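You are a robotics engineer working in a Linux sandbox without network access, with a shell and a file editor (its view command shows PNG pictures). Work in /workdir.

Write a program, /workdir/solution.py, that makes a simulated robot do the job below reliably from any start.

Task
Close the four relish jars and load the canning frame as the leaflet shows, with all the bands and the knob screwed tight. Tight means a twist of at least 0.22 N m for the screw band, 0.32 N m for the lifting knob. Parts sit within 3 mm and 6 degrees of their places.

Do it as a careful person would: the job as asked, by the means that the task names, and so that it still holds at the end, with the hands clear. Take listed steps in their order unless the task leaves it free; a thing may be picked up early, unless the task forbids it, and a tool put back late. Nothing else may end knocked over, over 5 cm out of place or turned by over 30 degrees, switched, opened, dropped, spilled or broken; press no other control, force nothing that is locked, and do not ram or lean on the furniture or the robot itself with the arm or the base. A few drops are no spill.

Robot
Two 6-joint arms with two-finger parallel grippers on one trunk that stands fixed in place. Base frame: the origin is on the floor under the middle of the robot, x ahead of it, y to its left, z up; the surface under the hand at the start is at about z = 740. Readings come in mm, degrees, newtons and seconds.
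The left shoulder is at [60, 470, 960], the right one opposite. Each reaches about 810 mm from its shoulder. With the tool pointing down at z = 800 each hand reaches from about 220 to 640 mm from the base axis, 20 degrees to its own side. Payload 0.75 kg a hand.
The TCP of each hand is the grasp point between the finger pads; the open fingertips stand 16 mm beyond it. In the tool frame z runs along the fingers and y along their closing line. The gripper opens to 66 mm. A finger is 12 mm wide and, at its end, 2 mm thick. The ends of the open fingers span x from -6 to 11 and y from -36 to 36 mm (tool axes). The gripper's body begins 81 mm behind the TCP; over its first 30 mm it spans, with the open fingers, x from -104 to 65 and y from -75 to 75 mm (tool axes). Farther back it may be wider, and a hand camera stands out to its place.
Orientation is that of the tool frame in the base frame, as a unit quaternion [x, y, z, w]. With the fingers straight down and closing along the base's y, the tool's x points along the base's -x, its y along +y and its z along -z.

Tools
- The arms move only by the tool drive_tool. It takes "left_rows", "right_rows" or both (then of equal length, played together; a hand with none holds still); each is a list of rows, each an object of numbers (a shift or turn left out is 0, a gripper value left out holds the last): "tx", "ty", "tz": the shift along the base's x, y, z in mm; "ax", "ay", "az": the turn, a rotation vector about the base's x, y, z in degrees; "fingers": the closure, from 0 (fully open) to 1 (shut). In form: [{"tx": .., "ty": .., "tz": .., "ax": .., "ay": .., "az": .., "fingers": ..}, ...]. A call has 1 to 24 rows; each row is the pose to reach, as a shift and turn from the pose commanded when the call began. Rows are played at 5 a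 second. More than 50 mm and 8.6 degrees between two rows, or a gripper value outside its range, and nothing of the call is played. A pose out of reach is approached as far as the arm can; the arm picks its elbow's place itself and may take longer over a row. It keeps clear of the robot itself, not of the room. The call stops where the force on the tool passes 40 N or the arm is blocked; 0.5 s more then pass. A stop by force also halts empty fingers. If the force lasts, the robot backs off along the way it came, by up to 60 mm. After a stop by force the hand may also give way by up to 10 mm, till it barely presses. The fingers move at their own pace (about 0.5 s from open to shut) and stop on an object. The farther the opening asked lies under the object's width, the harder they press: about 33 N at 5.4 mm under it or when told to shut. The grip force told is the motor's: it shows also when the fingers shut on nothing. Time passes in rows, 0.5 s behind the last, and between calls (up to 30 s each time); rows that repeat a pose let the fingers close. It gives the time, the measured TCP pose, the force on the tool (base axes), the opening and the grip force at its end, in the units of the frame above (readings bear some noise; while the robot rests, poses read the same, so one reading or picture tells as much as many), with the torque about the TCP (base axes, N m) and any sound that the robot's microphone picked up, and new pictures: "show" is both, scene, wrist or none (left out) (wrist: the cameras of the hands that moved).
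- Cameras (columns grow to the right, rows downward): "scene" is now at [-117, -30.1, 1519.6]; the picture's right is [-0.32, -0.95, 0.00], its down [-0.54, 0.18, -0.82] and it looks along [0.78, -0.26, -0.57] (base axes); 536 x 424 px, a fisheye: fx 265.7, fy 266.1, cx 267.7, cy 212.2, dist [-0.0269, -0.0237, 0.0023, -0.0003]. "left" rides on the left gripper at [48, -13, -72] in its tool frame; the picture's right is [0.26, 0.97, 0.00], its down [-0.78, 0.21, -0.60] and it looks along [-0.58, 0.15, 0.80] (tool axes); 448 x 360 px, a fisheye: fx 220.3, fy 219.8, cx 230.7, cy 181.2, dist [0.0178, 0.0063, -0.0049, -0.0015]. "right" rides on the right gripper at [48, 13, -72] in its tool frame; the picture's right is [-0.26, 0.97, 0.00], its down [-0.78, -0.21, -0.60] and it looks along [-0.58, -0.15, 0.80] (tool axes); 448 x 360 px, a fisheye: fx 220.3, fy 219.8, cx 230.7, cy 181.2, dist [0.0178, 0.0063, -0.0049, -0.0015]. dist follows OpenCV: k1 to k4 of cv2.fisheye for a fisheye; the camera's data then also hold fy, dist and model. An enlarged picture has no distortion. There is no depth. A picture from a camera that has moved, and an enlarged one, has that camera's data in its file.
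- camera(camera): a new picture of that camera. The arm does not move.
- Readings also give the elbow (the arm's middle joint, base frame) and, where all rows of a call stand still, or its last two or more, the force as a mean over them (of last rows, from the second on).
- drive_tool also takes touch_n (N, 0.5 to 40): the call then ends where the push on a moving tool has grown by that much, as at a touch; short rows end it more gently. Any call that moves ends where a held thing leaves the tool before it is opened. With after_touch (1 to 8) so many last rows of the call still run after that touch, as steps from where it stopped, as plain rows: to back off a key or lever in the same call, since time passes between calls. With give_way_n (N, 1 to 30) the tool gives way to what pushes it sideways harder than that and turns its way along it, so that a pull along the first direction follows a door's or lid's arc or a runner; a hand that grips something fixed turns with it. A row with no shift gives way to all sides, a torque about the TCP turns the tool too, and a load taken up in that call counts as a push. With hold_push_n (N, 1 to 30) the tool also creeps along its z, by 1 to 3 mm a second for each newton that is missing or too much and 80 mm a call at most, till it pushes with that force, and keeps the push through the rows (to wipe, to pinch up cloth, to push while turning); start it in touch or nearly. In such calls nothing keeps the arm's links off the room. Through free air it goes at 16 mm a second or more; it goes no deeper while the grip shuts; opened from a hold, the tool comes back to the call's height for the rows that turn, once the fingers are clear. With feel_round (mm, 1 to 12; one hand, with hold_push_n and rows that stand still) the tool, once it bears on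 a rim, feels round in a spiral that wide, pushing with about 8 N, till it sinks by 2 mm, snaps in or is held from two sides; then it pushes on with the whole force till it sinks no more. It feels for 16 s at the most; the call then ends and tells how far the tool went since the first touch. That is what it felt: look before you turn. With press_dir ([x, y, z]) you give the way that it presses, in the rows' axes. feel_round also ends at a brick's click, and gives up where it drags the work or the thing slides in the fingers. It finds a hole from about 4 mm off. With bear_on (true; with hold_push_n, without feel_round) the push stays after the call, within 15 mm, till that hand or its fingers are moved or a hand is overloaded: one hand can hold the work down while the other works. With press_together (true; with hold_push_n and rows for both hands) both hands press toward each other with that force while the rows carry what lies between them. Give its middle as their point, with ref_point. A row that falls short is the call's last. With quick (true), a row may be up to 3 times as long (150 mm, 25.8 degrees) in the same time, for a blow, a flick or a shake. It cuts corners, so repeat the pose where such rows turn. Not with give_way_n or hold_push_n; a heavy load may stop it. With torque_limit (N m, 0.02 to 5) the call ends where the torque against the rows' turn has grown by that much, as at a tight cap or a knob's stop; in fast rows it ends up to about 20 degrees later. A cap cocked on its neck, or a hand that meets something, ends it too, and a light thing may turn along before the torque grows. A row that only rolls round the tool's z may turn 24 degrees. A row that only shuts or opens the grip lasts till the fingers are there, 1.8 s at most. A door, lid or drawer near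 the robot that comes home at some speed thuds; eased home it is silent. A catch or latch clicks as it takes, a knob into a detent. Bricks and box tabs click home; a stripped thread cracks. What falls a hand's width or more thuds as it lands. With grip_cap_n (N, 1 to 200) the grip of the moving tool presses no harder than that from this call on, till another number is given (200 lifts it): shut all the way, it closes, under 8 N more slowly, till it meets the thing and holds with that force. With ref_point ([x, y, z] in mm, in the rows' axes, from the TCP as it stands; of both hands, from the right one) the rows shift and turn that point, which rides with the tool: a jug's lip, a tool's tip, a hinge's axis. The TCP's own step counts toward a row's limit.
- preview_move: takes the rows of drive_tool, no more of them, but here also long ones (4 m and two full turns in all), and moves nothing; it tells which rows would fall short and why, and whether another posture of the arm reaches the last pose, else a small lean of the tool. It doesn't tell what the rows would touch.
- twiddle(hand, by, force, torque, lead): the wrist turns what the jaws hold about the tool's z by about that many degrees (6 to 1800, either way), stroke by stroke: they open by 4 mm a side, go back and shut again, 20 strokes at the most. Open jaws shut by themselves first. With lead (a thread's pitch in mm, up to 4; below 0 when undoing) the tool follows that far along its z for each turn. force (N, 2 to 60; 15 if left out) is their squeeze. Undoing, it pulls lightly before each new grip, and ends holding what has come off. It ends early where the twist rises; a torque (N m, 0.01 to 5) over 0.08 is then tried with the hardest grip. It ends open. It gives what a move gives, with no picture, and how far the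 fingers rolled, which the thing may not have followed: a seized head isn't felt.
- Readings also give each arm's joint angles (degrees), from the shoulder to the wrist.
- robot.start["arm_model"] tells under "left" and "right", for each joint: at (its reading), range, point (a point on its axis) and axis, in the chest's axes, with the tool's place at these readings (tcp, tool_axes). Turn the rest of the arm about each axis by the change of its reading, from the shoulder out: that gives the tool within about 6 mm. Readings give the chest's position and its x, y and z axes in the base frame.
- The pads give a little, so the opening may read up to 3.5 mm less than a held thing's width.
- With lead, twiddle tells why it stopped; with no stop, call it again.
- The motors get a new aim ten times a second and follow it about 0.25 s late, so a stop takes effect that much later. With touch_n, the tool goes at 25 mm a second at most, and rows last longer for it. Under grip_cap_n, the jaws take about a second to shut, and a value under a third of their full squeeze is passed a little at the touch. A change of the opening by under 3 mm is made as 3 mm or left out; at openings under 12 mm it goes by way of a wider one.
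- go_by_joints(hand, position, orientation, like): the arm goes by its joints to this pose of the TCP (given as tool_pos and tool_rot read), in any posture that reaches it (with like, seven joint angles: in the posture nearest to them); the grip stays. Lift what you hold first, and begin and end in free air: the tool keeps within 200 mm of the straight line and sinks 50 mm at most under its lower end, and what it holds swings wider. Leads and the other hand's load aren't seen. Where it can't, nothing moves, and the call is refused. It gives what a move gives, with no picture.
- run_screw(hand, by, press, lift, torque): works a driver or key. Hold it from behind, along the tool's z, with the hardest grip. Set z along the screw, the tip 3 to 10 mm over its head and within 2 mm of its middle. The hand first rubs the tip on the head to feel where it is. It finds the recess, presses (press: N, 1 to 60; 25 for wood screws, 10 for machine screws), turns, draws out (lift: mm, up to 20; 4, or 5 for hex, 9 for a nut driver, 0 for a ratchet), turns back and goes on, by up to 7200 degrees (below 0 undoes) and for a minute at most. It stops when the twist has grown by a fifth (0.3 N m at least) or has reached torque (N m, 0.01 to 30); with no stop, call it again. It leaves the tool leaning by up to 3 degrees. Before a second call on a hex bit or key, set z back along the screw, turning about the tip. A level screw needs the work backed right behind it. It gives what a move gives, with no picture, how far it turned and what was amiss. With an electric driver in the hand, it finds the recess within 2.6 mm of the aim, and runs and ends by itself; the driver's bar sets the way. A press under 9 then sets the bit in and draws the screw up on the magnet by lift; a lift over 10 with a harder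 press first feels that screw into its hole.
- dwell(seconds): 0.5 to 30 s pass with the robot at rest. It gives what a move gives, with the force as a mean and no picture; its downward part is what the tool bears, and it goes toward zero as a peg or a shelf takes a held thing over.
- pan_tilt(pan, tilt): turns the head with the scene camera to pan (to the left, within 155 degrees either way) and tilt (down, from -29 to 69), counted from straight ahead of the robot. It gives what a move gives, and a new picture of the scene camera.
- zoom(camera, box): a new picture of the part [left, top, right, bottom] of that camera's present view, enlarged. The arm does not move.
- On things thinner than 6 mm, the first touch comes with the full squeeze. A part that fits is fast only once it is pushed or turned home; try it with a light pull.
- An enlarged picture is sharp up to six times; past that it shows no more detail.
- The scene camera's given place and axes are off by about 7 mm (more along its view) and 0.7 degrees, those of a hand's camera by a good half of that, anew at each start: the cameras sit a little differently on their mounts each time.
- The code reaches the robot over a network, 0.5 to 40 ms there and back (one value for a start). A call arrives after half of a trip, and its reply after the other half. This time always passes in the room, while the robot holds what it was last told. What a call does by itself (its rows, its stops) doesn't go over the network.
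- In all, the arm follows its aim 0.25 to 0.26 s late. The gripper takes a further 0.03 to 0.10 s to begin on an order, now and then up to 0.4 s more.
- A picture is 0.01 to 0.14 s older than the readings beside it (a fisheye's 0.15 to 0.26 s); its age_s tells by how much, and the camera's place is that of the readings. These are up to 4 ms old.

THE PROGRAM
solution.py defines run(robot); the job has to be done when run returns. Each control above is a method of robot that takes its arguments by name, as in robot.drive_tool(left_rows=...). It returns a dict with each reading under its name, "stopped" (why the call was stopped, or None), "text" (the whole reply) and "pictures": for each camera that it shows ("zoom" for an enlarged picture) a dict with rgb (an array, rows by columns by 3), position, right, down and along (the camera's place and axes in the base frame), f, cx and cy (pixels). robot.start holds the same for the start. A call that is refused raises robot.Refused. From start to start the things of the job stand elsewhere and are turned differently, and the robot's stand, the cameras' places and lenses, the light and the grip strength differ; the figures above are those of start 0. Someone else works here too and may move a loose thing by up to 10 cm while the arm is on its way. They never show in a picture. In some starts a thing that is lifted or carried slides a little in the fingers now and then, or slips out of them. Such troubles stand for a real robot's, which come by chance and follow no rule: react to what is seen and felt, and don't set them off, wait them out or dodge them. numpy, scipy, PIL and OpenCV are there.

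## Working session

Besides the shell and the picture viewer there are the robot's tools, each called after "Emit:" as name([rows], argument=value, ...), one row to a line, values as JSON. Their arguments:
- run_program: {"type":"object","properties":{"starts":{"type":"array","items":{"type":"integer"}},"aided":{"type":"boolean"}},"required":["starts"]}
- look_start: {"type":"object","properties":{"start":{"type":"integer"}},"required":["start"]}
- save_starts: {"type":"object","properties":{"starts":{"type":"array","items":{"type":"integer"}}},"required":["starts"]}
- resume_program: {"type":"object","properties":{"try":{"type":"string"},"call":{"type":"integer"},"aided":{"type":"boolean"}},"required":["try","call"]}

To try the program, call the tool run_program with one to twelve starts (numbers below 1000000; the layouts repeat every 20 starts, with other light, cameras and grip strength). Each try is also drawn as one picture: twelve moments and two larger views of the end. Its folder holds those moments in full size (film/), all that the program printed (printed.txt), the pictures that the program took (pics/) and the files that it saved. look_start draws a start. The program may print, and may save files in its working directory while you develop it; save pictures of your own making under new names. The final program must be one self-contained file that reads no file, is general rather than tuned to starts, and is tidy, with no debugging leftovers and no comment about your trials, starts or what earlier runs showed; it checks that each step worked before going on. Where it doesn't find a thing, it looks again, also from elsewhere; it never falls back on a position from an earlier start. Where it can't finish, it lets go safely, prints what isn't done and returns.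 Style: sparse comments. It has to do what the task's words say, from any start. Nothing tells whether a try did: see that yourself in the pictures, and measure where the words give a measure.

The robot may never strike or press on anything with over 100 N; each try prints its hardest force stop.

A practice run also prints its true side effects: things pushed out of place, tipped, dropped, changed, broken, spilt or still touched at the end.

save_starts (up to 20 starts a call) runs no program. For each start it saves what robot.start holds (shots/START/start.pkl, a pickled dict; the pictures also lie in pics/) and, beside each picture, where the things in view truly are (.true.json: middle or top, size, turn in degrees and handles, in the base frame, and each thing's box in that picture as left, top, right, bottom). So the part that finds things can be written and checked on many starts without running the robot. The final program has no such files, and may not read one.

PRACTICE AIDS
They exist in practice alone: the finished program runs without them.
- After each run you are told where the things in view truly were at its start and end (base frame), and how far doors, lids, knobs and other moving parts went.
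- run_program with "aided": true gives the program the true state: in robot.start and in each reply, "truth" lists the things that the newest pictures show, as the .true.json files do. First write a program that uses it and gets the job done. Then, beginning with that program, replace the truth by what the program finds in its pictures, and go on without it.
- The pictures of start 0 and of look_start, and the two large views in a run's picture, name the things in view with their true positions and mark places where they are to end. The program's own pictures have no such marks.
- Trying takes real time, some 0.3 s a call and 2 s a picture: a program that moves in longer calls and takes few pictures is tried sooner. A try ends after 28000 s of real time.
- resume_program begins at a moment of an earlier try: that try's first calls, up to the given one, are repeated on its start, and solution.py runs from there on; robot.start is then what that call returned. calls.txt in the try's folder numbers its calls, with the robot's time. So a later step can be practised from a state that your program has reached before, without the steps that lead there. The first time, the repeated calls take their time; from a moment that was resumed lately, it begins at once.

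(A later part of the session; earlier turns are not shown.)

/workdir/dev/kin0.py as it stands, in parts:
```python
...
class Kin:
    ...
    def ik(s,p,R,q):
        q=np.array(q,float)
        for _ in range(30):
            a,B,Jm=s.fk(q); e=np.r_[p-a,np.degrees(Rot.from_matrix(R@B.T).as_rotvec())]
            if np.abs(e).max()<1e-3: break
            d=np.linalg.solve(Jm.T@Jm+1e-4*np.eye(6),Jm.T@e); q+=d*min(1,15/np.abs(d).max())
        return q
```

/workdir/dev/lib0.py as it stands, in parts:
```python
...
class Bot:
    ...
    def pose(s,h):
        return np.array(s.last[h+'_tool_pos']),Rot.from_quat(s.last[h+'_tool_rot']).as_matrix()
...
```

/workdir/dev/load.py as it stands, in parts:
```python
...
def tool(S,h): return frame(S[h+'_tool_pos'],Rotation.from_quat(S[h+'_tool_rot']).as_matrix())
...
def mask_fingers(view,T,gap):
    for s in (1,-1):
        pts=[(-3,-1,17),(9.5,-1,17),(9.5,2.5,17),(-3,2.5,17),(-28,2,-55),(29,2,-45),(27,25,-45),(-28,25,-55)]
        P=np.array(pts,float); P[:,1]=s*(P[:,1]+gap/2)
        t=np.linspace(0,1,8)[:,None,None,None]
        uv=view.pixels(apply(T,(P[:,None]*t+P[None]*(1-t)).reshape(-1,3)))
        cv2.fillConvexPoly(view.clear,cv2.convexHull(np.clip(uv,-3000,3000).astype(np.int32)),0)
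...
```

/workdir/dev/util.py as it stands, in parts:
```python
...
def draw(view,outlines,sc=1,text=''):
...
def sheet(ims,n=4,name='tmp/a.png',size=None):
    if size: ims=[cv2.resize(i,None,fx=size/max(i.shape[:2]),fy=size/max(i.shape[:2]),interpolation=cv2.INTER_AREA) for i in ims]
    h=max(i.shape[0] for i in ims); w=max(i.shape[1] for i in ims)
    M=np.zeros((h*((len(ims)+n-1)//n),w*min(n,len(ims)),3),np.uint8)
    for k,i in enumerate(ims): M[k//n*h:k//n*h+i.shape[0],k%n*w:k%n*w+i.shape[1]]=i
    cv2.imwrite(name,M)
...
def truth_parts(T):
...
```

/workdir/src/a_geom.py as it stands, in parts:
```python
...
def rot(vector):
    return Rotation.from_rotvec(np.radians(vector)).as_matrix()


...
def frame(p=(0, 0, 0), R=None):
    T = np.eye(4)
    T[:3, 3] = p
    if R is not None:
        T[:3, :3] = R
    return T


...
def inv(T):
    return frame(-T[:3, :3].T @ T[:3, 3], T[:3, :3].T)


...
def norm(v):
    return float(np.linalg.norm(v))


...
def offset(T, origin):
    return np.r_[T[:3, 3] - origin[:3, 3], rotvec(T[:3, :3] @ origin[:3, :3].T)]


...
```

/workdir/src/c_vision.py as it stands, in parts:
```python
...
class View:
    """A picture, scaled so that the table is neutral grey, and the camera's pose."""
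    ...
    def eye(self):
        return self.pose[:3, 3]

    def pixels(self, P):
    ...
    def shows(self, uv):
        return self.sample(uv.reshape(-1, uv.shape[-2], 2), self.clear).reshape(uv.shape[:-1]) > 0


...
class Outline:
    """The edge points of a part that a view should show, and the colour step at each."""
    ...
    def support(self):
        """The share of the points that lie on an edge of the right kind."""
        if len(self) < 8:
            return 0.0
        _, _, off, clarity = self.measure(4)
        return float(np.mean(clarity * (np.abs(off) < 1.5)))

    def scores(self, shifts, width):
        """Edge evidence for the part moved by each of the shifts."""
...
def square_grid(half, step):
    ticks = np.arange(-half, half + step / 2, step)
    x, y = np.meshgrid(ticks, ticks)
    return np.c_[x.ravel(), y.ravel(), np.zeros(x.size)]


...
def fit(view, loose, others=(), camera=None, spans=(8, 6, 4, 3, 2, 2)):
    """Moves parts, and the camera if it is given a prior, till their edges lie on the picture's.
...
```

```bash
cd /workdir && for f in dev/dims.py dev/load.py dev/util.py dev/lib0.py dev/kin0.py dev/e4.py dev/dump.py; do echo "=== $f"; cat $f; done
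```

```text
=== dev/dims.py
def mk(name,d):
    g=type('D',(),d)
    if name=='ring': return Shape(24,4,[(RED,(g.ri,g.ro,0,g.h))],[circle(r,z) for r in(g.ri,g.ro) for z in(g.c,g.h-g.c)])
    if name=='lid': return Shape(24,12,[(WHITE,[(0,0),(16,0),(16,g.z0),(g.r,g.z0),(g.r,g.z1),(g.r-.7,12),(0,12)])],[circle(g.r,g.z0),circle(g.r,g.z1)],[(g.r,g.z0,g.z1,2)])
    if name=='band': return Shape(28,19,[(GOLD,[(24,0),(g.r,0),(g.r,g.z1),(g.r-.5,19),(g.ri,19),(g.ri,g.zi),(24,g.zi)]),(SHADE,(0,23.8,0,.5))],[circle(g.r,g.z0),circle(g.r,g.z1),circle(g.ri,g.z2),circle(g.ri,g.zi)],[(g.r,0,g.z1,8)])
    if name=='jar': return Shape(29,75,[(GLASS,[(0,0),(g.r,0),(g.r,g.zs),(g.rn,g.zn),(g.rn,g.zt),(g.rl,g.zt),(g.rl,75),(g.ri,75),(g.ri,50),(0,50)]),
        (YELLOW,(g.r-1,g.r,g.z0,g.zl)),(SHADE,(g.ri,g.ri+.6,g.zf,74.4)),(YELLOW,(0,g.ri+.7,40,g.zf))],
        [circle(g.r,g.z0),circle(g.r,g.zl),circle(g.r,g.zs),circle(g.rn,g.zt),circle(g.ri,g.zm),circle(g.rf,g.zf),circle(g.rl,g.zm)],[(g.r,g.z0+2,g.zl,14),(g.rn,g.zn,g.zt,3)])
    if name=='knob': return Shape(20,30,[(BLACK,[(0,0),(g.rs,0),(g.rs,g.z0),(g.r,g.z0),(g.r,g.z1),(g.rt,g.h),(0,g.h)])],[circle(g.rs,0,n=40),circle(g.r,g.z0),circle(g.r,g.z1),circle(g.rt,g.h)],[(g.r,g.z0,g.z1,5),(g.rs,0,g.z0,4)])
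    if name=='base':
        sol=lambda x,y,z: BLUE*((np.maximum(abs(x),y)<g.a)&(z>0)&(z<g.h)&((z<4)|(np.maximum(abs(x),y)>g.a-3)))
        return Shape(121,118,[(METAL,(0,g.r,4,g.zt))],fourfold([segment((g.a,-g.a,z),(g.a,g.a,z),24) for z in(g.z0,g.h)]+[segment((g.a,g.a,0),(g.a,g.a,g.h),3)])+[circle(g.r,g.zt,n=16)],[(g.r,10,g.zt-10,24)],sol)
    if name=='plate':
        sol=lambda x,y,z: METAL*((np.maximum(abs(x),y)<g.a)&(z>g.h-g.t)&(z<g.h)&(np.hypot(abs(x)-g.p,y-g.p)>g.rh)&(np.hypot(x,y)>g.rb))
        return Shape(115,50,[(METAL,(g.rb,g.r,g.h,g.H)),(SHADE,(0,g.rb,g.h,g.H-2))],fourfold([segment((g.a,-g.a,z),(g.a,g.a,z),24) for z in(g.h-g.t,g.h)]+[circle(g.rh,z,g.p,g.p,36) for z in (g.h-g.t,g.h)])+[circle(g.rb,g.H-.3,n=30),circle(g.r,g.H-.3,n=30)],[(g.r,g.h,g.H,6)],sol)
    if name=='cross':
        sol=lambda x,y,z: METAL*((np.maximum(abs(x),y)<g.l)&(np.minimum(abs(x),y)<g.w)&(z>0)&(z<g.t)&(np.hypot(x,y)>g.rb))
        return Shape(90,18,[(METAL,(g.rb,g.r,0,g.H)),(SHADE,(0,g.rb,0,g.H-2))],fourfold([segment((14,s*g.w,z),(g.l,s*g.w,z),14) for z in(0,g.t) for s in(-1,1)]+[segment((g.l,-g.w,z),(g.l,g.w,z),4) for z in(0,g.t)])+[circle(g.rb,g.H-.3,n=30),circle(g.r,g.H-.3,n=30)],[(g.r,g.t,g.H,6)],sol)
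    if name=='finger':
        h=g.gap/2; zb=-20.
        tip=np.array([(g.x0,h+g.y0,16),(g.x1,h+g.y0,16),(g.x1,h+g.y1,16),(g.x0,h+g.y1,16)]); bs=np.array([(g.xa,h+g.ya,zb),(g.xb,h+g.ya,zb),(g.xc,h+g.yb,zb),(g.xa,h+g.yb,zb)])
        cur=[]
        for m in ((1,1,1),(1,-1,1)):
            for i in range(4): cur+=[segment(tip[i]*m,bs[i]*m,20),segment(tip[i]*m,tip[(i+1)%4]*m,6 if i%2==0 else 1)]
        def sol(x,y,z):
            t=(16-z)/(16-zb); l=lambda a,b:a+(b-a)*t
            yy=(y-h-l(g.y0,g.ya))/(l(g.y1,g.yb)-l(g.y0,g.ya)+1e-9)
            return BLACK*((t>0)&(t<1.6)&(yy>0)&(yy<1)&(x>l(g.x0,g.xa))&(x<l(g.x1,g.xb+(g.xc-g.xb)*yy)))
        return Shape(80,1,[],cur,(),sol)
DIM=dict(finger=dict(gap=66,x0=-2,x1=8,y0=0,y1=2,xa=-17,xb=17,xc=17,ya=1,yb=13),ring=dict(ri=20,ro=23.5,h=4,c=.2),lid=dict(r=23.5,z0=7,z1=11.3),band=dict(r=27,ri=18,z0=0,z1=18.5,z2=18.7,zi=16),
 jar=dict(r=28,zs=55,rn=23.5,zn=65,zt=72,rl=19.3,ri=17,z0=3,zl=52,zf=62,zm=74.5,rf=17.5),knob=dict(rs=9,z0=10,r=17,z1=21,rt=14,h=24),
 base=dict(a=85,h=14,z0=0,r=4.2,zt=117),plate=dict(a=81,h=30,t=2,p=42,rh=29.5,rb=4.7,r=9.5,H=50),cross=dict(l=84,w=7,t=2.5,rb=4.8,r=11.5,H=18))
=== dev/load.py
for f in ('src/a_geom.py','src/b_shapes.py','dev/dims.py','src/c_vision.py','dev/util.py'): exec(open(f).read())
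SHAPES={k:mk(k,d) for k,d in DIM.items()}
def tool(S,h): return frame(S[h+'_tool_pos'],Rotation.from_quat(S[h+'_tool_rot']).as_matrix())
def bundle(kind,groups,free,spans=(6,4,3,3,2,2),dsig=2.):
    """groups: list of dict(views=[(view,part,extra)],sig=6 sigmas); the parts of a group share one nudge; dims are shared"""
    d=dict(DIM[kind]); d0=dict(d); acc=np.zeros((len(groups),6)); n=len(free)
    for span in spans:
        rows=[];offs=[];ws=[]
        for gi,g in enumerate(groups):
            for v,p,ex in g['views']:
                p.shape=mk(kind,{**d,**ex}); o=Outline(v,p,g.get('others',()))
                if len(o)<5: continue
                P,gain,off,cl=o.measure(span); row=np.zeros((len(P),n+6*len(groups)))
                eye=apply(inv(p.pose),v.eye)
                for j,k in enumerate(free):
                    Q=mk(kind,{**d,**ex,k:d[k]+.05}).edges(eye)[0][o.index]
                    row[:,j]=np.sum(gain*((Q-o.local)@p.pose[:3,:3].T),1)/.05
                piv=v.eye if g.get('ateye') else p.at
                row[:,n+6*gi:n+6*gi+6]=np.c_[gain,np.radians(np.cross(P-piv,gain))]
                rows.append(row);offs.append(off);ws.append(cl)
        A=np.vstack(rows);off=np.concatenate(offs);cl=np.concatenate(ws)
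        st=np.r_[np.full(n,1/dsig**2),np.concatenate([1/np.square(np.array(g['sig'],float)) for g in groups])]
        x=np.r_[[d[k]-d0[k] for k in free],acc.ravel()]; step=np.zeros(len(st))
        for sc in np.array([.8,.5,.4,.3])*span:
            w=cl/(1+((off-A@step)/sc)**2)**2; H=A.T@(A*w[:,None])+np.diag(st); step=np.linalg.solve(H,A.T@(w*off)-st*x)
        for j,k in enumerate(free): d[k]+=step[j]
        for gi,g in enumerate(groups):
            s=step[n+6*gi:n+6*gi+6]; acc[gi]+=s
            for v,p,ex in g['views']:
                piv=v.eye.copy() if g.get('ateye') else p.at.copy()
                p.pose=frame(piv+s[:3])@frame(R=rot(s[3:]))@frame(-piv)@p.pose
    sd=np.sqrt(np.diag(np.linalg.inv(H)))
    print(kind,{k:(round(float(d[k]),2),round(float(sd[j]),2)) for j,k in enumerate(free)},'rms',np.sqrt(np.sum(w*(off-A@step)**2)/w.sum()).round(2))
    DIM[kind]=d
    return acc
DIM['finger'].update(x0=-2,x1=8.5,y0=0,y1=0.1,xa=-13.5,xb=19.1,xc=16.2,ya=2.9,yb=13.9)
def mask_fingers(view,T,gap):
    for s in (1,-1):
        pts=[(-3,-1,17),(9.5,-1,17),(9.5,2.5,17),(-3,2.5,17),(-28,2,-55),(29,2,-45),(27,25,-45),(-28,25,-55)]
        P=np.array(pts,float); P[:,1]=s*(P[:,1]+gap/2)
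        t=np.linspace(0,1,8)[:,None,None,None]
        uv=view.pixels(apply(T,(P[:,None]*t+P[None]*(1-t)).reshape(-1,3)))
        cv2.fillConvexPoly(view.clear,cv2.convexHull(np.clip(uv,-3000,3000).astype(np.int32)),0)
DIM['ring'].update(ri=19.7,ro=23.6,c=.4); DIM['lid'].update(r=23.4,z0=8,z1=11.5); DIM['band'].update(r=26.8,ri=17.85,z0=.2,z1=18.4,z2=18.6,zi=16.5)
DIM['jar'].update(r=28.2,zs=54.3,rn=23.7,zt=71.4,ri=17.05,z0=4,zl=52.5,zf=66.2,zm=74.4,rf=16.9)
DIM['knob'].update(rs=9.5,z0=12,r=18.2,z1=19.5,rt=14.8,h=24); DIM['base'].update(r=4.1,zt=116); DIM['plate'].update(p=41,rh=28.8,rb=4.6,r=9.9,t=1.5); DIM['cross'].update(l=84.2,w=8,t=1.5,r=11)
SHAPES={k:mk(k,d) for k,d in DIM.items()}
=== dev/util.py
import pickle,sys,os,time
np.set_printoptions(precision=2,suppress=True,linewidth=200)
def draw(view,outlines,sc=1,text=''):
    im=np.clip(view.rgb*110,0,255).astype(np.uint8)[...,::-1].copy()
    im[view.clear==0]=im[view.clear==0]//2+np.uint8([40,0,40])
    im=cv2.resize(im,None,fx=sc,fy=sc,interpolation=cv2.INTER_CUBIC)
    for o in outlines:
        if not len(o): continue
        P,uv,n,g=o.project(); _,_,off,cl=o.measure(4)
        for p,f,c in zip(uv,off,cl):
            col=(0,255,0) if abs(f)<1.5 and c>.3 else (255,0,255)
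            cv2.circle(im,(int(((p[0]+.5)*sc-.5)*16),int(((p[1]+.5)*sc-.5)*16)),14,col,-1,cv2.LINE_AA,4)
    cv2.putText(im,text,(4,14),0,.5,(0,255,255),1)
    return im
def sheet(ims,n=4,name='tmp/a.png',size=None):
    if size: ims=[cv2.resize(i,None,fx=size/max(i.shape[:2]),fy=size/max(i.shape[:2]),interpolation=cv2.INTER_AREA) for i in ims]
    h=max(i.shape[0] for i in ims); w=max(i.shape[1] for i in ims)
    M=np.zeros((h*((len(ims)+n-1)//n),w*min(n,len(ims)),3),np.uint8)
    for k,i in enumerate(ims): M[k//n*h:k//n*h+i.shape[0],k%n*w:k%n*w+i.shape[1]]=i
    cv2.imwrite(name,M)
KIND={'canning frame base':'base','jar spacer plate':'plate','corn relish jar':'jar','sealing ring':'ring','jar lid':'lid','hold-down cross':'cross','screw band':'band','lifting knob':'knob'}
def truth_parts(T):
    out=[]
    for t in T:
        k=KIND[t['name']]; c=t['centre']
        z=c[2]-t['size'][2]/2
        if abs(z-740)<1: z=740
        p=Part(k,standing(c[0],c[1],z,t['yaw']+(45 if k=='cross' else 0))); p.tilt=t['tilt']; out.append(p)
    return out
=== dev/lib0.py
import numpy as np, pickle, time
from scipy.spatial.transform import Rotation as Rot
SH={'left':np.array([60.,470,960]),'right':np.array([60.,-470,960])}
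DOWN=np.array([[-1.,0,0],[0,1,0],[0,0,-1]])
def rv(v): return Rot.from_rotvec(np.radians(v)).as_matrix()
def tov(R): return np.degrees(Rot.from_matrix(R).as_rotvec())
def radial(h,p): return np.degrees(np.arctan2(p[1]-SH[h][1],p[0]-SH[h][0]))
def ori(head,tilt=0,roll=0):
    return rv([0,0,head])@rv([0,-tilt,0])@DOWN@rv([0,0,roll])
LOG=[]
class Bot:
    def __init__(s,robot):
        s.r=robot; s.last=dict(robot.start); s.cmd={}
        for h in SH: s.cmd[h]=s.pose(h)
    def pose(s,h):
        return np.array(s.last[h+'_tool_pos']),Rot.from_quat(s.last[h+'_tool_rot']).as_matrix()
    def call(s,name,tag='',**k):
        r=getattr(s.r,name)(**k)
        s.last.update({a:b for a,b in r.items()})
        LOG.append(dict(name=name,tag=tag,args=k,rep=r,state={a:b for a,b in s.last.items() if a not in('pictures','text','arm_model')},cmd={h:(c[0].copy(),c[1].copy()) for h,c in s.cmd.items()}))
        return r
    def go(s,h,p,R,f=None,step=40,astep=8,hold=1,**k):
        p0,R0=s.cmd[h]; d=np.array(p,float)-p0; w=tov(R@R0.T)
        n=int(max(1,np.ceil(np.linalg.norm(d)/step),np.ceil(np.linalg.norm(w)/astep)))
        i=0
        while i<n:
            m=min(n-i,24-hold)
            rows=[]
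            for j in list(range(1,m+1))+[m]*(hold if i+m==n else 0):
                a=d*j/n; b=w*j/n
                row=dict(tx=a[0],ty=a[1],tz=a[2],ax=b[0],ay=b[1],az=b[2])
                if f is not None: row['fingers']=f
                rows.append({x:float(y) for x,y in row.items()})
            i+=m
            s.cmd[h]=(p0+d*i/n,rv(w*i/n)@R0)
            r=s.call('drive_tool',**{h+'_rows':rows},**k)
            if r['stopped']:
                print('STOP',r['stopped']); s.cmd[h]=s.pose(h); break
        return r
    def err(s,h):
        p,R=s.pose(h); c,C=s.cmd[h]
        return np.round(p-c,1),np.round(tov(R@C.T),1)
    def show(s,h,t=''):
        print(t,h,'pos',s.last[h+'_tool_pos'],'err',*s.err(h),'F',s.last[h+'_wrist_force'],'M',s.last[h+'_moment'],'gap',s.last[h+'_finger_gap'],s.last[h+'_finger_force'],'q',s.last[h+'_joint angles'])
def save(): pickle.dump(LOG,open('log.pkl','wb'))
def things(r,name): return [t for t in r['truth'] if name in t['name']]
def proj(p,X):
    Xc=(np.atleast_2d(X)-p['position'])@np.array([p['right'],p['down'],p['along']]).T
    if 'dist' in p:
        r=np.hypot(Xc[:,0],Xc[:,1]); t=np.arctan2(r,Xc[:,2]); k=p['dist']
        td=t*(1+k[0]*t**2+k[1]*t**4+k[2]*t**6+k[3]*t**8)/np.maximum(r,1e-9)
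        return np.c_[p['f']*td*Xc[:,0]+p['cx'],p['fy']*td*Xc[:,1]+p['cy']]
    return np.c_[p['f']*Xc[:,0]/Xc[:,2]+p['cx'],p['f']*Xc[:,1]/Xc[:,2]+p['cy']]
def mintilt(h,p,lim=580):
    for t in range(0,60):
        R=ori(radial(h,p),t)
        if np.linalg.norm(np.array(p)-200*R[:,2]-SH[h])<lim: return t
    return 60
def zoomat(b,cam,pic,X,rad,tag=''):
    c=proj(pic,X)[0]; s=max(rad/np.linalg.norm(X-pic['position'])*pic['f'],36)
    H,W=pic['rgb'].shape[:2]
    box=[max(0,c[0]-s),max(0,c[1]-s),min(W,c[0]+s),min(H,c[1]+s)]
    try: return b.call('zoom',camera=cam,box=[int(v) for v in box],tag=tag)
    except b.r.Refused as e: print(e)
=== dev/kin0.py
import numpy as np,pickle
from scipy.spatial.transform import Rotation as Rot
J=[0,1,3,4,5,6]
class Kin:
    def __init__(s,m,chest):
        s.q0=np.array(m['at'])[J]; s.pt=np.array(m['point'])[J]+chest; s.ax=np.array(m['axis'])[J]; s.ax/=np.linalg.norm(s.ax,axis=1)[:,None]
        s.p=np.array(m['tcp'])+chest; s.R=Rot.from_matrix(np.array(m['tool_axes']).T).as_matrix()
    def fk(s,q):
        R=np.eye(3); t=np.zeros(3); A=[];P=[]
        for a,p,d in zip(s.ax,s.pt,np.radians(q-s.q0)):
            A.append(R@a); P.append(R@p+t)
            r=Rot.from_rotvec(a*d).as_matrix(); t=t+R@(p-r@p); R=R@r
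        p=R@s.p+t; A=np.array(A);P=np.array(P)
        Jm=np.vstack([np.cross(A,p-P).T*np.pi/180,A.T])
        return p,R@s.R,Jm
    def ik(s,p,R,q):
        q=np.array(q,float)
        for _ in range(30):
            a,B,Jm=s.fk(q); e=np.r_[p-a,np.degrees(Rot.from_matrix(R@B.T).as_rotvec())]
            if np.abs(e).max()<1e-3: break
            d=np.linalg.solve(Jm.T@Jm+1e-4*np.eye(6),Jm.T@e); q+=d*min(1,15/np.abs(d).max())
        return q
=== dev/e4.py
def run(robot):
    b=Bot(robot); np.set_printoptions(precision=2,suppress=True,linewidth=200)
    K={h:Kin(robot.start['arm_model'][h],np.array(robot.start['chest position'])) for h in SH}
    rng=np.random.default_rng(int(robot.start['left_tool_pos'][0]*10))
    def Q(h): return np.array(b.last[h+'_joint angles'])[J]
    def gj(h,p,R):
        r=b.call('go_by_joints',hand=h,position=[float(v) for v in p],orientation=[float(v) for v in Rot.from_matrix(R).as_quat()])
        b.cmd[h]=(np.array(p,float),R)
    home={'left':[200,700,1050],'right':[200,-700,1050]}
    for h in SH: gj(h,home[h],ori(radial(h,home[h])))
    r=b.call('pan_tilt',pan=0,tilt=50,tag='scene'); pic=r['pictures']['scene']
    for y in (420,140,-140,-420): zoomat(b,'scene',pic,np.array([520,y,750]),230,'tile')
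    for h in SH:
        for f in (0,.4,.75,0):
            b.go(h,*b.cmd[h],f=f,hold=5)
            if f or True: b.call('zoom',camera=h,box=[140,60,320,240],tag='fing')
        s=1 if h=='left' else -1
        b.go(h,[400,s*400,1000],ori(radial(h,[400,s*400])))
        for k in range(9 if h=='left' else 5):
            r=rng.uniform(380,670); az=-s*rng.uniform(10,48); z=rng.uniform(905,950)
            p=SH[h]*[1,1,0]+[r*np.cos(np.radians(az)),r*np.sin(np.radians(az)),z]
            t=mintilt(h,p,575); roll=rng.uniform(-100,100) if t<5 else 0
            b.go(h,p,ori(az,t,roll),hold=3)
            b.call('camera',camera=h,tag='cal')
            q0=K[h].ik(*b.cmd[h],Q(h)); sg=rng.choice([-1,1],6)*np.array([1.5,3,2,2,2,2.])
            sg[1]=-3
            for d in (1,0):
                p,R,_=K[h].fk(q0+d*sg); b.go(h,p,R,hold=3,step=25)
        if h=='left':
            p=[480,200,930]
            for roll in (-120,-60,0,60,120):
                b.go(h,p,ori(radial(h,p),0,roll),hold=3); b.call('camera',camera=h,tag='roll')
        b.go(h,[400,s*400,1000],ori(radial(h,[400,s*400]))); gj(h,home[h],ori(radial(h,home[h])))
    save()
=== dev/dump.py
import pickle,sys,cv2,numpy as np
L=pickle.load(open(sys.argv[1]+'/log.pkl','rb'))
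sel=sys.argv[2]; ims=[]
for i,l in enumerate(L):
    for c,p in l['rep'].get('pictures',{}).items():
        if eval(sel,dict(i=i,c=c,tag=l['tag'],cam=l['args'].get('camera'))):
            im=cv2.resize(p['rgb'][...,::-1],None,fx=448/p['rgb'].shape[1],fy=448/p['rgb'].shape[1],interpolation=cv2.INTER_AREA)[:448]
            o=np.zeros((448,448,3),np.uint8); o[:im.shape[0]]=im
            cv2.putText(o,f'{i} {l["tag"]}',(4,14),0,.5,(255,0,255),1); ims.append(o)
n=int(sys.argv[3]) if len(sys.argv)>3 else 4
while len(ims)%n: ims.append(ims[0]*0)
cv2.imwrite('tmp/a.png',np.vstack([np.hstack(ims[k:k+n]) for k in range(0,len(ims),n)]))
```

View /workdir/start0/pics/000_scene.png

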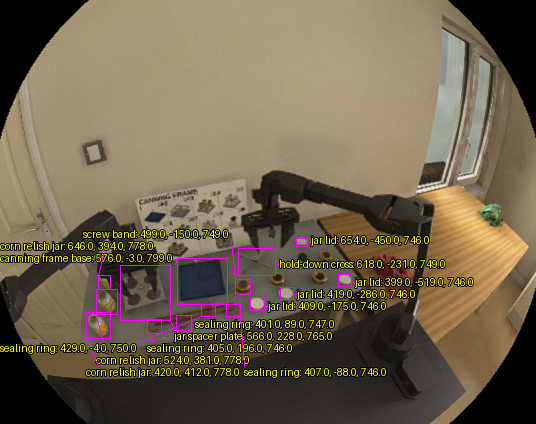

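```bash
cd /workdir && python dev/dump.py runs/008_start2 "tag in ('scene','tile')" 3 && ls runs/008_start2 runs/008_start2/film; ls start0 start0/pics
```

```text
runs/008_start2:
calls.txt
film
film.png
log.pkl
pics
printed.txt
solution.py

runs/008_start2/film:
00_0s.png
01_7s.png
02_20s.png
03_31s.png
04_43s.png
05_54s.png
06_69s.png
07_80s.png
08_91s.png
09_105s.png
10_120s.png
11_132s.png
start0:
pics

start0/pics:
000_left.json
000_left.png
000_right.json
000_right.png
000_scene.json
000_scene.png
```

View /workdir/tmp/a.png

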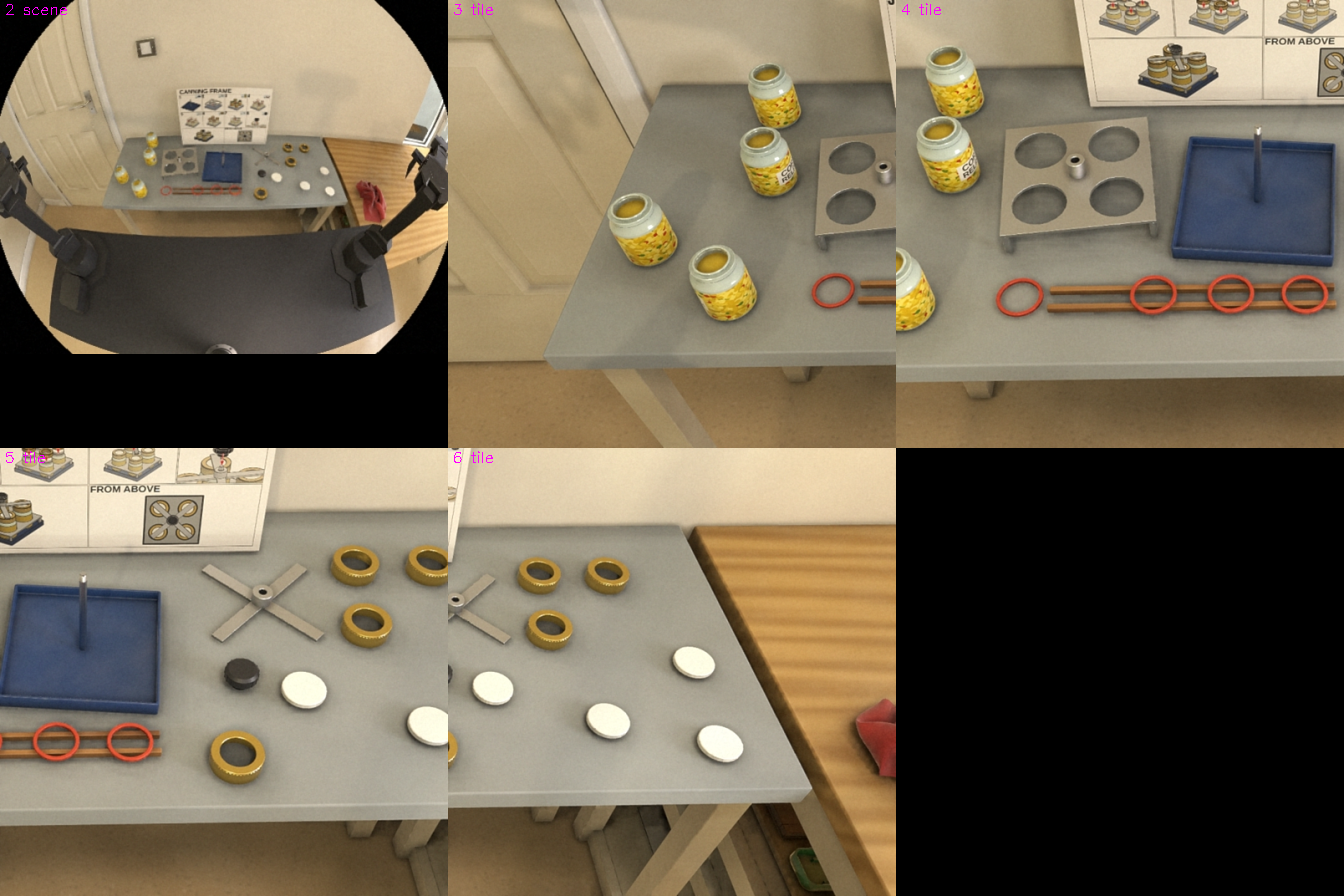

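```bash
cd /workdir && cat > dev/an8.py <<'E'
exec(open('dev/load.py').read()); exec(open('dev/kin0.py').read())
for s in (2,5,7,8,11,17):
    L=pickle.load(open(f'runs/008_start{s}/log.pkl','rb')); S=pickle.load(open(f'shots/{s}/start.pkl','rb'))
    for h in ('left',):
        K=Kin(S['arm_model'][h],np.array(S['chest position']))
        print('start',s,h)
        for i,l in enumerate(L):
            if l['tag']=='cal' and l['args']['camera']==h:
                e=[]
                for m in (L[i+1],L[i+2]):
                    q=np.array(m['state'][h+'_joint angles'])[J]
                    qq=K.ik(np.array(m['state'][h+'_tool_pos']),Rotation.from_quat(m['state'][h+'_tool_rot']).as_matrix(),q)
                    qc=K.ik(*m['cmd'][h],q); e.append((qq-qc,qc))
                d=np.sign(e[1][1]-e[0][1])
                p=m['cmd'][h][0]; r=np.hypot(p[0]-60,abs(p[1])-470)
                if s in(2,5,7): print(int(r),'mid',(e[0][0]+e[1][0])/2,'half',(e[0][0]-e[1][0])/2*d, 'F',L[i+1]['state'][h+'_wrist_force'],L[i+2]['state'][h+'_wrist_force'])
E
python dev/an8.py
```

```text
start 2 left
543 mid [-0.02  1.54  0.53  0.08 -0.22 -0.13] half [0.16 1.12 0.15 0.14 0.45 0.3 ] F [5.3, -2.8, -1.4] [-5.5, 1.6, 0.2]
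499 mid [ 0.12  1.38  0.66 -0.03 -0.35  0.22] half [0.23 1.14 0.24 0.22 0.16 0.35] F [6.0, -0.9, 0.5] [-4.4, 1.7, -1.2]
449 mid [ 0.01  1.53 -0.01 -0.08  0.04 -0.11] half [0.11 1.24 0.2  0.12 0.27 0.28] F [0.4, -0.6, -2.2] [0.1, -0.4, 1.2]
479 mid [ 0.11  0.88  0.79 -0.11 -0.17 -0.16] half [0.18 0.83 0.04 0.12 0.37 0.2 ] F [5.1, -2.4, -0.2] [-3.7, 2.0, -0.5]
614 mid [-0.02  1.54  0.65 -0.11 -0.17  0.1 ] half [0.2  1.46 0.1  0.25 0.16 0.06] F [0.0, 0.2, -2.5] [0.5, -1.2, 1.7]
400 mid [-0.06  1.38  0.12 -0.11  0.03  0.02] half [-0.04  1.22  0.    0.04 -0.06 -0.2 ] F [0.4, -0.9, -2.6] [0.6, 0.8, 1.6]
607 mid [-0.03  1.37  1.01  0.05 -0.25  0.08] half [ 0.13  0.82  0.75  0.09 -0.11  0.13] F [2.2, -1.3, -0.1] [-3.7, 3.0, -0.7]
640 mid [-0.    1.69  0.16 -0.04  0.33 -0.02] half [0.16 1.16 0.17 0.02 0.17 0.13] F [6.2, -3.3, -0.1] [-6.2, 3.8, 0.0]
393 mid [-0.4   1.28  0.32  0.07 -0.08 -0.31] half [0.11 0.77 0.31 0.09 0.1  0.12] F [1.2, -0.9, -0.9] [-0.5, 1.1, -0.2]
start 5 left
596 mid [-0.03  1.53  0.1   0.09  0.13 -0.13] half [0.15 1.41 0.03 0.21 0.19 0.22] F [5.4, -5.2, -0.2] [0.2, -0.4, 0.7]
548 mid [ 0.06  1.49  0.86  0.02 -0.33 -0.17] half [0.16 1.22 0.35 0.25 0.35 0.22] F [-0.3, -1.5, -1.8] [0.4, -0.9, 1.6]
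645 mid [0.03 1.86 0.14 0.08 0.05 0.01] half [0.16 1.23 0.27 0.22 0.09 0.13] F [0.0, -0.1, -1.4] [-2.0, 0.5, 0.6]
664 mid [-0.08  2.1  -0.29  0.31  0.57 -0.21] half [0.12 1.31 0.36 0.14 0.21 0.19] F [0.1, -0.4, -2.6] [-2.0, 0.4, 1.5]
539 mid [-0.12  1.63  0.32  0.15  0.09 -0.17] half [0.21 1.22 0.31 0.06 0.13 0.32] F [2.7, -2.5, -0.7] [-4.0, 4.3, -0.5]
467 mid [ 0.    1.36  0.62 -0.05 -0.2  -0.04] half [ 0.21  1.4  -0.04  0.03 -0.06  0.16] F [1.3, 0.6, -2.7] [-0.2, 0.5, 0.9]
555 mid [ 0.05  1.88  0.11 -0.05  0.14 -0.05] half [0.22 1.3  0.2  0.06 0.11 0.16] F [0.2, 0.1, -2.4] [-2.7, 2.5, -1.6]
405 mid [ 0.07  0.99  0.56  0.11 -0.15 -0.06] half [ 0.23  0.87  0.18  0.26  0.02 -0.06] F [1.4, -1.7, -1.2] [-3.1, 2.5, -0.3]
586 mid [-0.14  1.74  0.23  0.09 -0.11 -0.06] half [0.09 1.4  0.43 0.24 0.06 0.13] F [7.0, -3.3, -0.3] [-1.6, 0.6, 1.1]
start 7 left
621 mid [-0.01  1.51  0.72  0.01 -0.1  -0.02] half [0.07 1.17 0.61 0.21 0.33 0.23] F [1.5, -0.7, -1.3] [0.8, -0.4, 1.8]
428 mid [ 0.04  1.28  0.23 -0.15  0.1   0.12] half [0.17 0.92 0.33 0.09 0.38 0.09] F [3.9, -2.1, -0.7] [-3.7, 0.6, 0.3]
616 mid [-0.1   1.44  0.82  0.04 -0.31  0.18] half [ 0.14  1.11  0.26  0.07 -0.05  0.06] F [5.4, -4.9, 0.4] [-3.1, 3.0, -0.1]
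656 mid [-0.03  1.75  0.47  0.14  0.33 -0.11] half [0.13 1.21 0.46 0.11 0.03 0.08] F [1.4, 0.0, -1.3] [-3.8, 0.7, 0.3]
602 mid [ 0.01  1.67  0.35 -0.04  0.13  0.01] half [0.2  1.45 0.03 0.26 0.45 0.09] F [0.2, -1.0, -1.4] [1.2, -0.7, 0.8]
648 mid [-0.01  1.98  0.03  0.01  0.37 -0.12] half [0.11 1.2  0.65 0.23 0.14 0.32] F [0.2, -0.3, -1.8] [0.4, -0.8, 0.7]
562 mid [-0.03  1.44  0.62  0.13 -0.1  -0.05] half [0.11 1.12 0.09 0.06 0.52 0.34] F [8.0, -3.2, -0.1] [-5.7, 1.9, -0.1]
652 mid [ 0.01  1.56  0.71 -0.08 -0.08  0.18] half [0.1  1.38 0.56 0.07 0.34 0.1 ] F [7.8, -5.0, -0.5] [-6.7, 4.0, -0.2]
645 mid [-0.    1.57  0.65  0.14 -0.08 -0.12] half [0.27 1.11 0.06 0.41 0.61 0.43] F [7.5, -3.0, -0.9] [-6.0, 4.8, -0.7]
start 8 left
start 11 left
start 17 left
```

```bash
cd /workdir && cat > dev/an8b.py <<'E'
exec(open('dev/load.py').read()); exec(open('dev/kin0.py').read())
out={}
for s in (2,5,7,8,11,17):
    L=pickle.load(open(f'runs/008_start{s}/log.pkl','rb')); ims=[]
    for i,l in enumerate(L):
        if l['tag'] in('cal','roll'):
            h=l['args']['camera']; pic=l['rep']['pictures'][h]
            parts=[p for p in truth_parts(l['rep']['truth']) if p.tilt<3]
            v=View(pic); 
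            # grey
            g=np.median(v.rgb[100:260,100:350].reshape(-1,3),0)
            hs=cv2.cvtColor(pic['rgb'],cv2.COLOR_RGB2HSV); m=(hs[...,1]<60)&(hs[...,2]>70)&(hs[...,2]<200)
            g=np.median(v.rgb[m],0); v=View(pic,g)
            T=tool(l['state'],h); mask_fingers(v,T,l['state'][h+'_finger_gap'])
            P0=v.pose.copy()
            parts=[p for p in parts if v.shows(v.pixels(p.at)[None,None])[0,0] and norm(p.at-v.eye)<430]
            if len(parts)<2: continue
            O=[Outline(v,p,parts) for p in parts]; O=[o for o in O if len(o)>8]
            # coarse: rotations about TCP
            best=(-1,None)
            for rz in(-4,-2,0,2,4):
                v.pose=frame(T[:3,3])@frame(R=rot((0,0,rz)))@frame(-T[:3,3])@P0
                sh=square_grid(24,2.); sc=sum(o.scores(sh,2.)*len(o)**.5 for o in O)
                if sc.max()>best[0]: best=(sc.max(),v.pose.copy(),sh[sc.argmax()])
            v.pose=best[1]; v.pose[:3,3]-=best[2]
            pri={p:(p.pose.copy(),(.35,.35,.2,.05,.05,.4)) for p in parts}
            O,sd=fit(v,pri,camera=(P0,(10,10,10,5,5,5)),spans=(8,8,6,4,3,3,2,2))
            sup=np.mean([o.support() for o in O.values() if len(o)>8])
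            ims.append(draw(v,O.values(),1,f'{i} {h} {sup:.2f}'))
            out.setdefault((s,h),[]).append(dict(i=i,tag=l['tag'],T=T,cam0=P0,cam=v.pose.copy(),sd=sd[-1],sup=sup,q=np.array(l['state'][h+'_joint angles'])[J]))
    if s==2: sheet(ims[:12],4)
pickle.dump(out,open('tmp/cal8.pkl','wb'))
for k,R in out.items():
    if k[0] in (2,5):
      print(k)
      for r in R:
        E=inv(r['T'])@r['cam']@inv(r['cam0'])@r['T']
        print(r['tag'],r['q'].round(0),offset(E,np.eye(4)),r['sd'].round(1),round(r['sup'],2))
E
time python dev/an8b.py
```

```text
(2, 'left')
cal [20. 43. 55.  0. 83. 37.] [-8.46 -1.76  3.1   1.1   0.38  0.61] [0.5 0.4 0.2 0.1 0.1 0.1] 0.9
cal [12. 32. 68.  0. 82.  6.] [-9.14 -2.41  2.2   0.92 -0.26  0.4 ] [0.6 0.5 0.3 0.1 0.1 0.1] 0.87
cal [12. 24. 86.  0. 72. 50.] [-7.81 -1.65  2.93  0.75  0.59  0.4 ] [0.7 0.7 0.4 0.2 0.2 0.1] 0.83
cal [31. 26. 80.  0. 75. 86.] [-7.28 -1.13  2.97  0.37  1.26  0.38] [0.7 0.6 0.5 0.1 0.2 0.1] 0.89
cal [ 19.  16. 101.   0.  65.   4.] [-9.01 -2.3   2.4   0.98 -0.3   0.21] [0.4 0.4 0.3 0.1 0.1 0.1] 0.87
cal [34. 44. 51. -0. 70.  0.] [-9.75 -1.47  3.18  0.96 -0.25  0.41] [0.6 0.6 0.3 0.1 0.2 0.1] 0.84
cal [30. 46. 49.  0. 61.  0.] [-7.79 -0.49  3.82  0.7  -1.    0.4 ] [0.7 0.9 0.6 0.1 0.2 0.1] 0.77
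cal [ 28.  14. 104.   0.  64. -17.] [-9.92 -2.25  2.46  0.87 -0.84  0.12] [0.4 0.5 0.3 0.1 0.1 0.1] 0.95
roll [ 33.  31.  71.   0.  79. 120.] [-7.26 -0.78  2.82 -0.7   1.39  0.35] [0.7 0.6 0.5 0.1 0.1 0.1] 0.93
roll [33. 31. 70.  0. 79. 60.] [-8.31 -4.46  3.88 -0.03  0.87  0.18] [0.7 0.7 0.4 0.1 0.1 0.1] 0.84
roll [33. 31. 70. -0. 79.  0.] [-8.88 -1.43  3.47  1.33 -0.77  0.64] [0.5 0.5 0.3 0.1 0.1 0.1] 0.87
roll [ 33.  32.  70.  -0.  79. -60.] [-10.73   0.74   2.6    0.55  -1.41   0.65] [0.6 0.5 0.4 0.1 0.1 0.1] 0.93
roll [  33.   32.   71.   -0.   79. -120.] [-9.66  2.03  2.5  -0.98 -1.17  0.63] [0.6 0.5 0.3 0.1 0.1 0.1] 0.9
(2, 'right')
cal [39. 46. 50.  0. 75.  0.] [ 5.02 -7.28 -6.35 -4.74  2.29  5.27] [0.8 0.6 0.5 0.1 0.2 0.1] 0.93
cal [22. 44. 51. -0. 88. 36.] [ 0.15 -3.53 -5.91 -2.36  4.62  4.23] [1.3 0.8 0.4 0.2 0.3 0.1] 0.96
cal [ 33.  22.  90.   0.  70. -83.] [ 4.71 -0.24 -9.11 -4.31 -4.3   5.45] [1.1 0.8 0.8 0.2 0.2 0.1] 0.97
cal [ 15.  30.  75.   0.  76. -45.] [ 0.13 -0.51 -8.5  -5.16 -0.51  5.1 ] [1.2 1.5 1.  0.3 0.2 0.1] 0.92
cal [43. 45. 51.  0. 68. -0.] [ 5.24 -7.35 -7.77 -4.22  2.22  5.74] [0.9 0.5 0.6 0.1 0.2 0.1] 0.89
(5, 'left')
cal [42. 44. 49.  0. 75.  0.] [ 1.44 -4.28 -2.9  -5.42 -1.37  2.94] [0.6 0.6 0.4 0.1 0.1 0.1] 0.86
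cal [35. 44. 50. -0. 86. 65.] [ 7.05 -2.82 -2.55 -1.6  -6.15  1.82] [0.6 0.5 0.5 0.1 0.1 0.1] 0.94
cal [ 36.  44.  56.   0.  83. -18.] [ 0.04 -0.55 -3.35 -6.08  0.66  2.09] [0.5 0.4 0.4 0.1 0.1 0.1] 0.82
cal [23. 28. 82.  0. 72.  6.] [ 2.15  0.07 -4.05 -5.59 -1.75  3.25] [0.4 0.4 0.2 0.1 0.1 0.1] 0.94
cal [ 29.  45.  50.   0.  84. -88.] [ 1.7   3.59 -3.3  -1.61  5.44  1.92] [0.8 0.8 0.5 0.1 0.2 0.1] 0.94
cal [ 46.  16. 100.   0.  66.  59.] [-10.23  -3.04  -9.    -2.38  -0.95   4.45] [1.3 1.5 1.1 0.2 0.4 0.1] 0.7
cal [29. 44. 50.  0. 76.  0.] [ 2.48 -2.76 -3.7  -5.24 -1.38  3.04] [0.7 0.6 0.3 0.1 0.2 0.1] 0.91
roll [ 33.  34.  70.   0.  79. 120.] [ 8.37 -0.38 -3.05  3.57 -4.63  2.44] [0.7 0.4 0.4 0.1 0.1 0.1] 0.92
roll [33. 33. 70.  0. 79. 60.] [ 5.82 -2.12 -2.6  -2.17 -6.04  2.64] [0.6 0.6 0.4 0.1 0.1 0.1] 0.96
roll [33. 33. 70.  0. 79. -0.] [ 1.44 -0.59 -3.31 -5.93 -1.26  2.67] [0.5 0.4 0.3 0.1 0.1 0.1] 0.94
roll [ 33.  33.  70.   0.  79. -60.] [ 0.64  3.33 -3.79 -4.05  4.31  2.54] [0.8 0.6 0.5 0.1 0.2 0.1] 1.0
roll [  33.   33.   70.    0.   79. -120.] [ 4.71  7.97 -3.98  2.36  5.29  2.75] [0.6 0.5 0.3 0.1 0.1 0.1] 0.85
(5, 'right')
cal [37. 28. 76.  0. 77. 88.] [ 7.85  6.26 -4.5   0.66  1.99 -0.99] [2.  1.3 1.1 0.2 0.4 0.1] 0.87
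cal [48. 17. 92.  0. 73. 42.] [ 7.16  4.97 -2.27 -1.54  0.69 -0.93] [1.1 1.7 2.2 0.3 0.3 0.2] 0.91
cal [ 33.  15.  97.   0.  70. -85.] [ 3.22  1.51 -3.33  0.59 -1.87 -0.84] [1.3 1.1 0.9 0.2 0.2 0.1] 0.95
cal [24. 27. 79. -0. 75. 80.] [ 6.25  1.17 -4.89 -0.87  2.1  -1.29] [3.1 2.3 2.  0.4 0.7 0.2] 0.84
cal [30. 42. 51. -0. 69.  0.] [ 5.74  3.17 -4.18 -1.13 -0.63 -0.88] [1.4 0.7 0.5 0.1 0.3 0.1] 0.9
real	0m37.732s
user	0m42.325s
sys	0m1.376s
```

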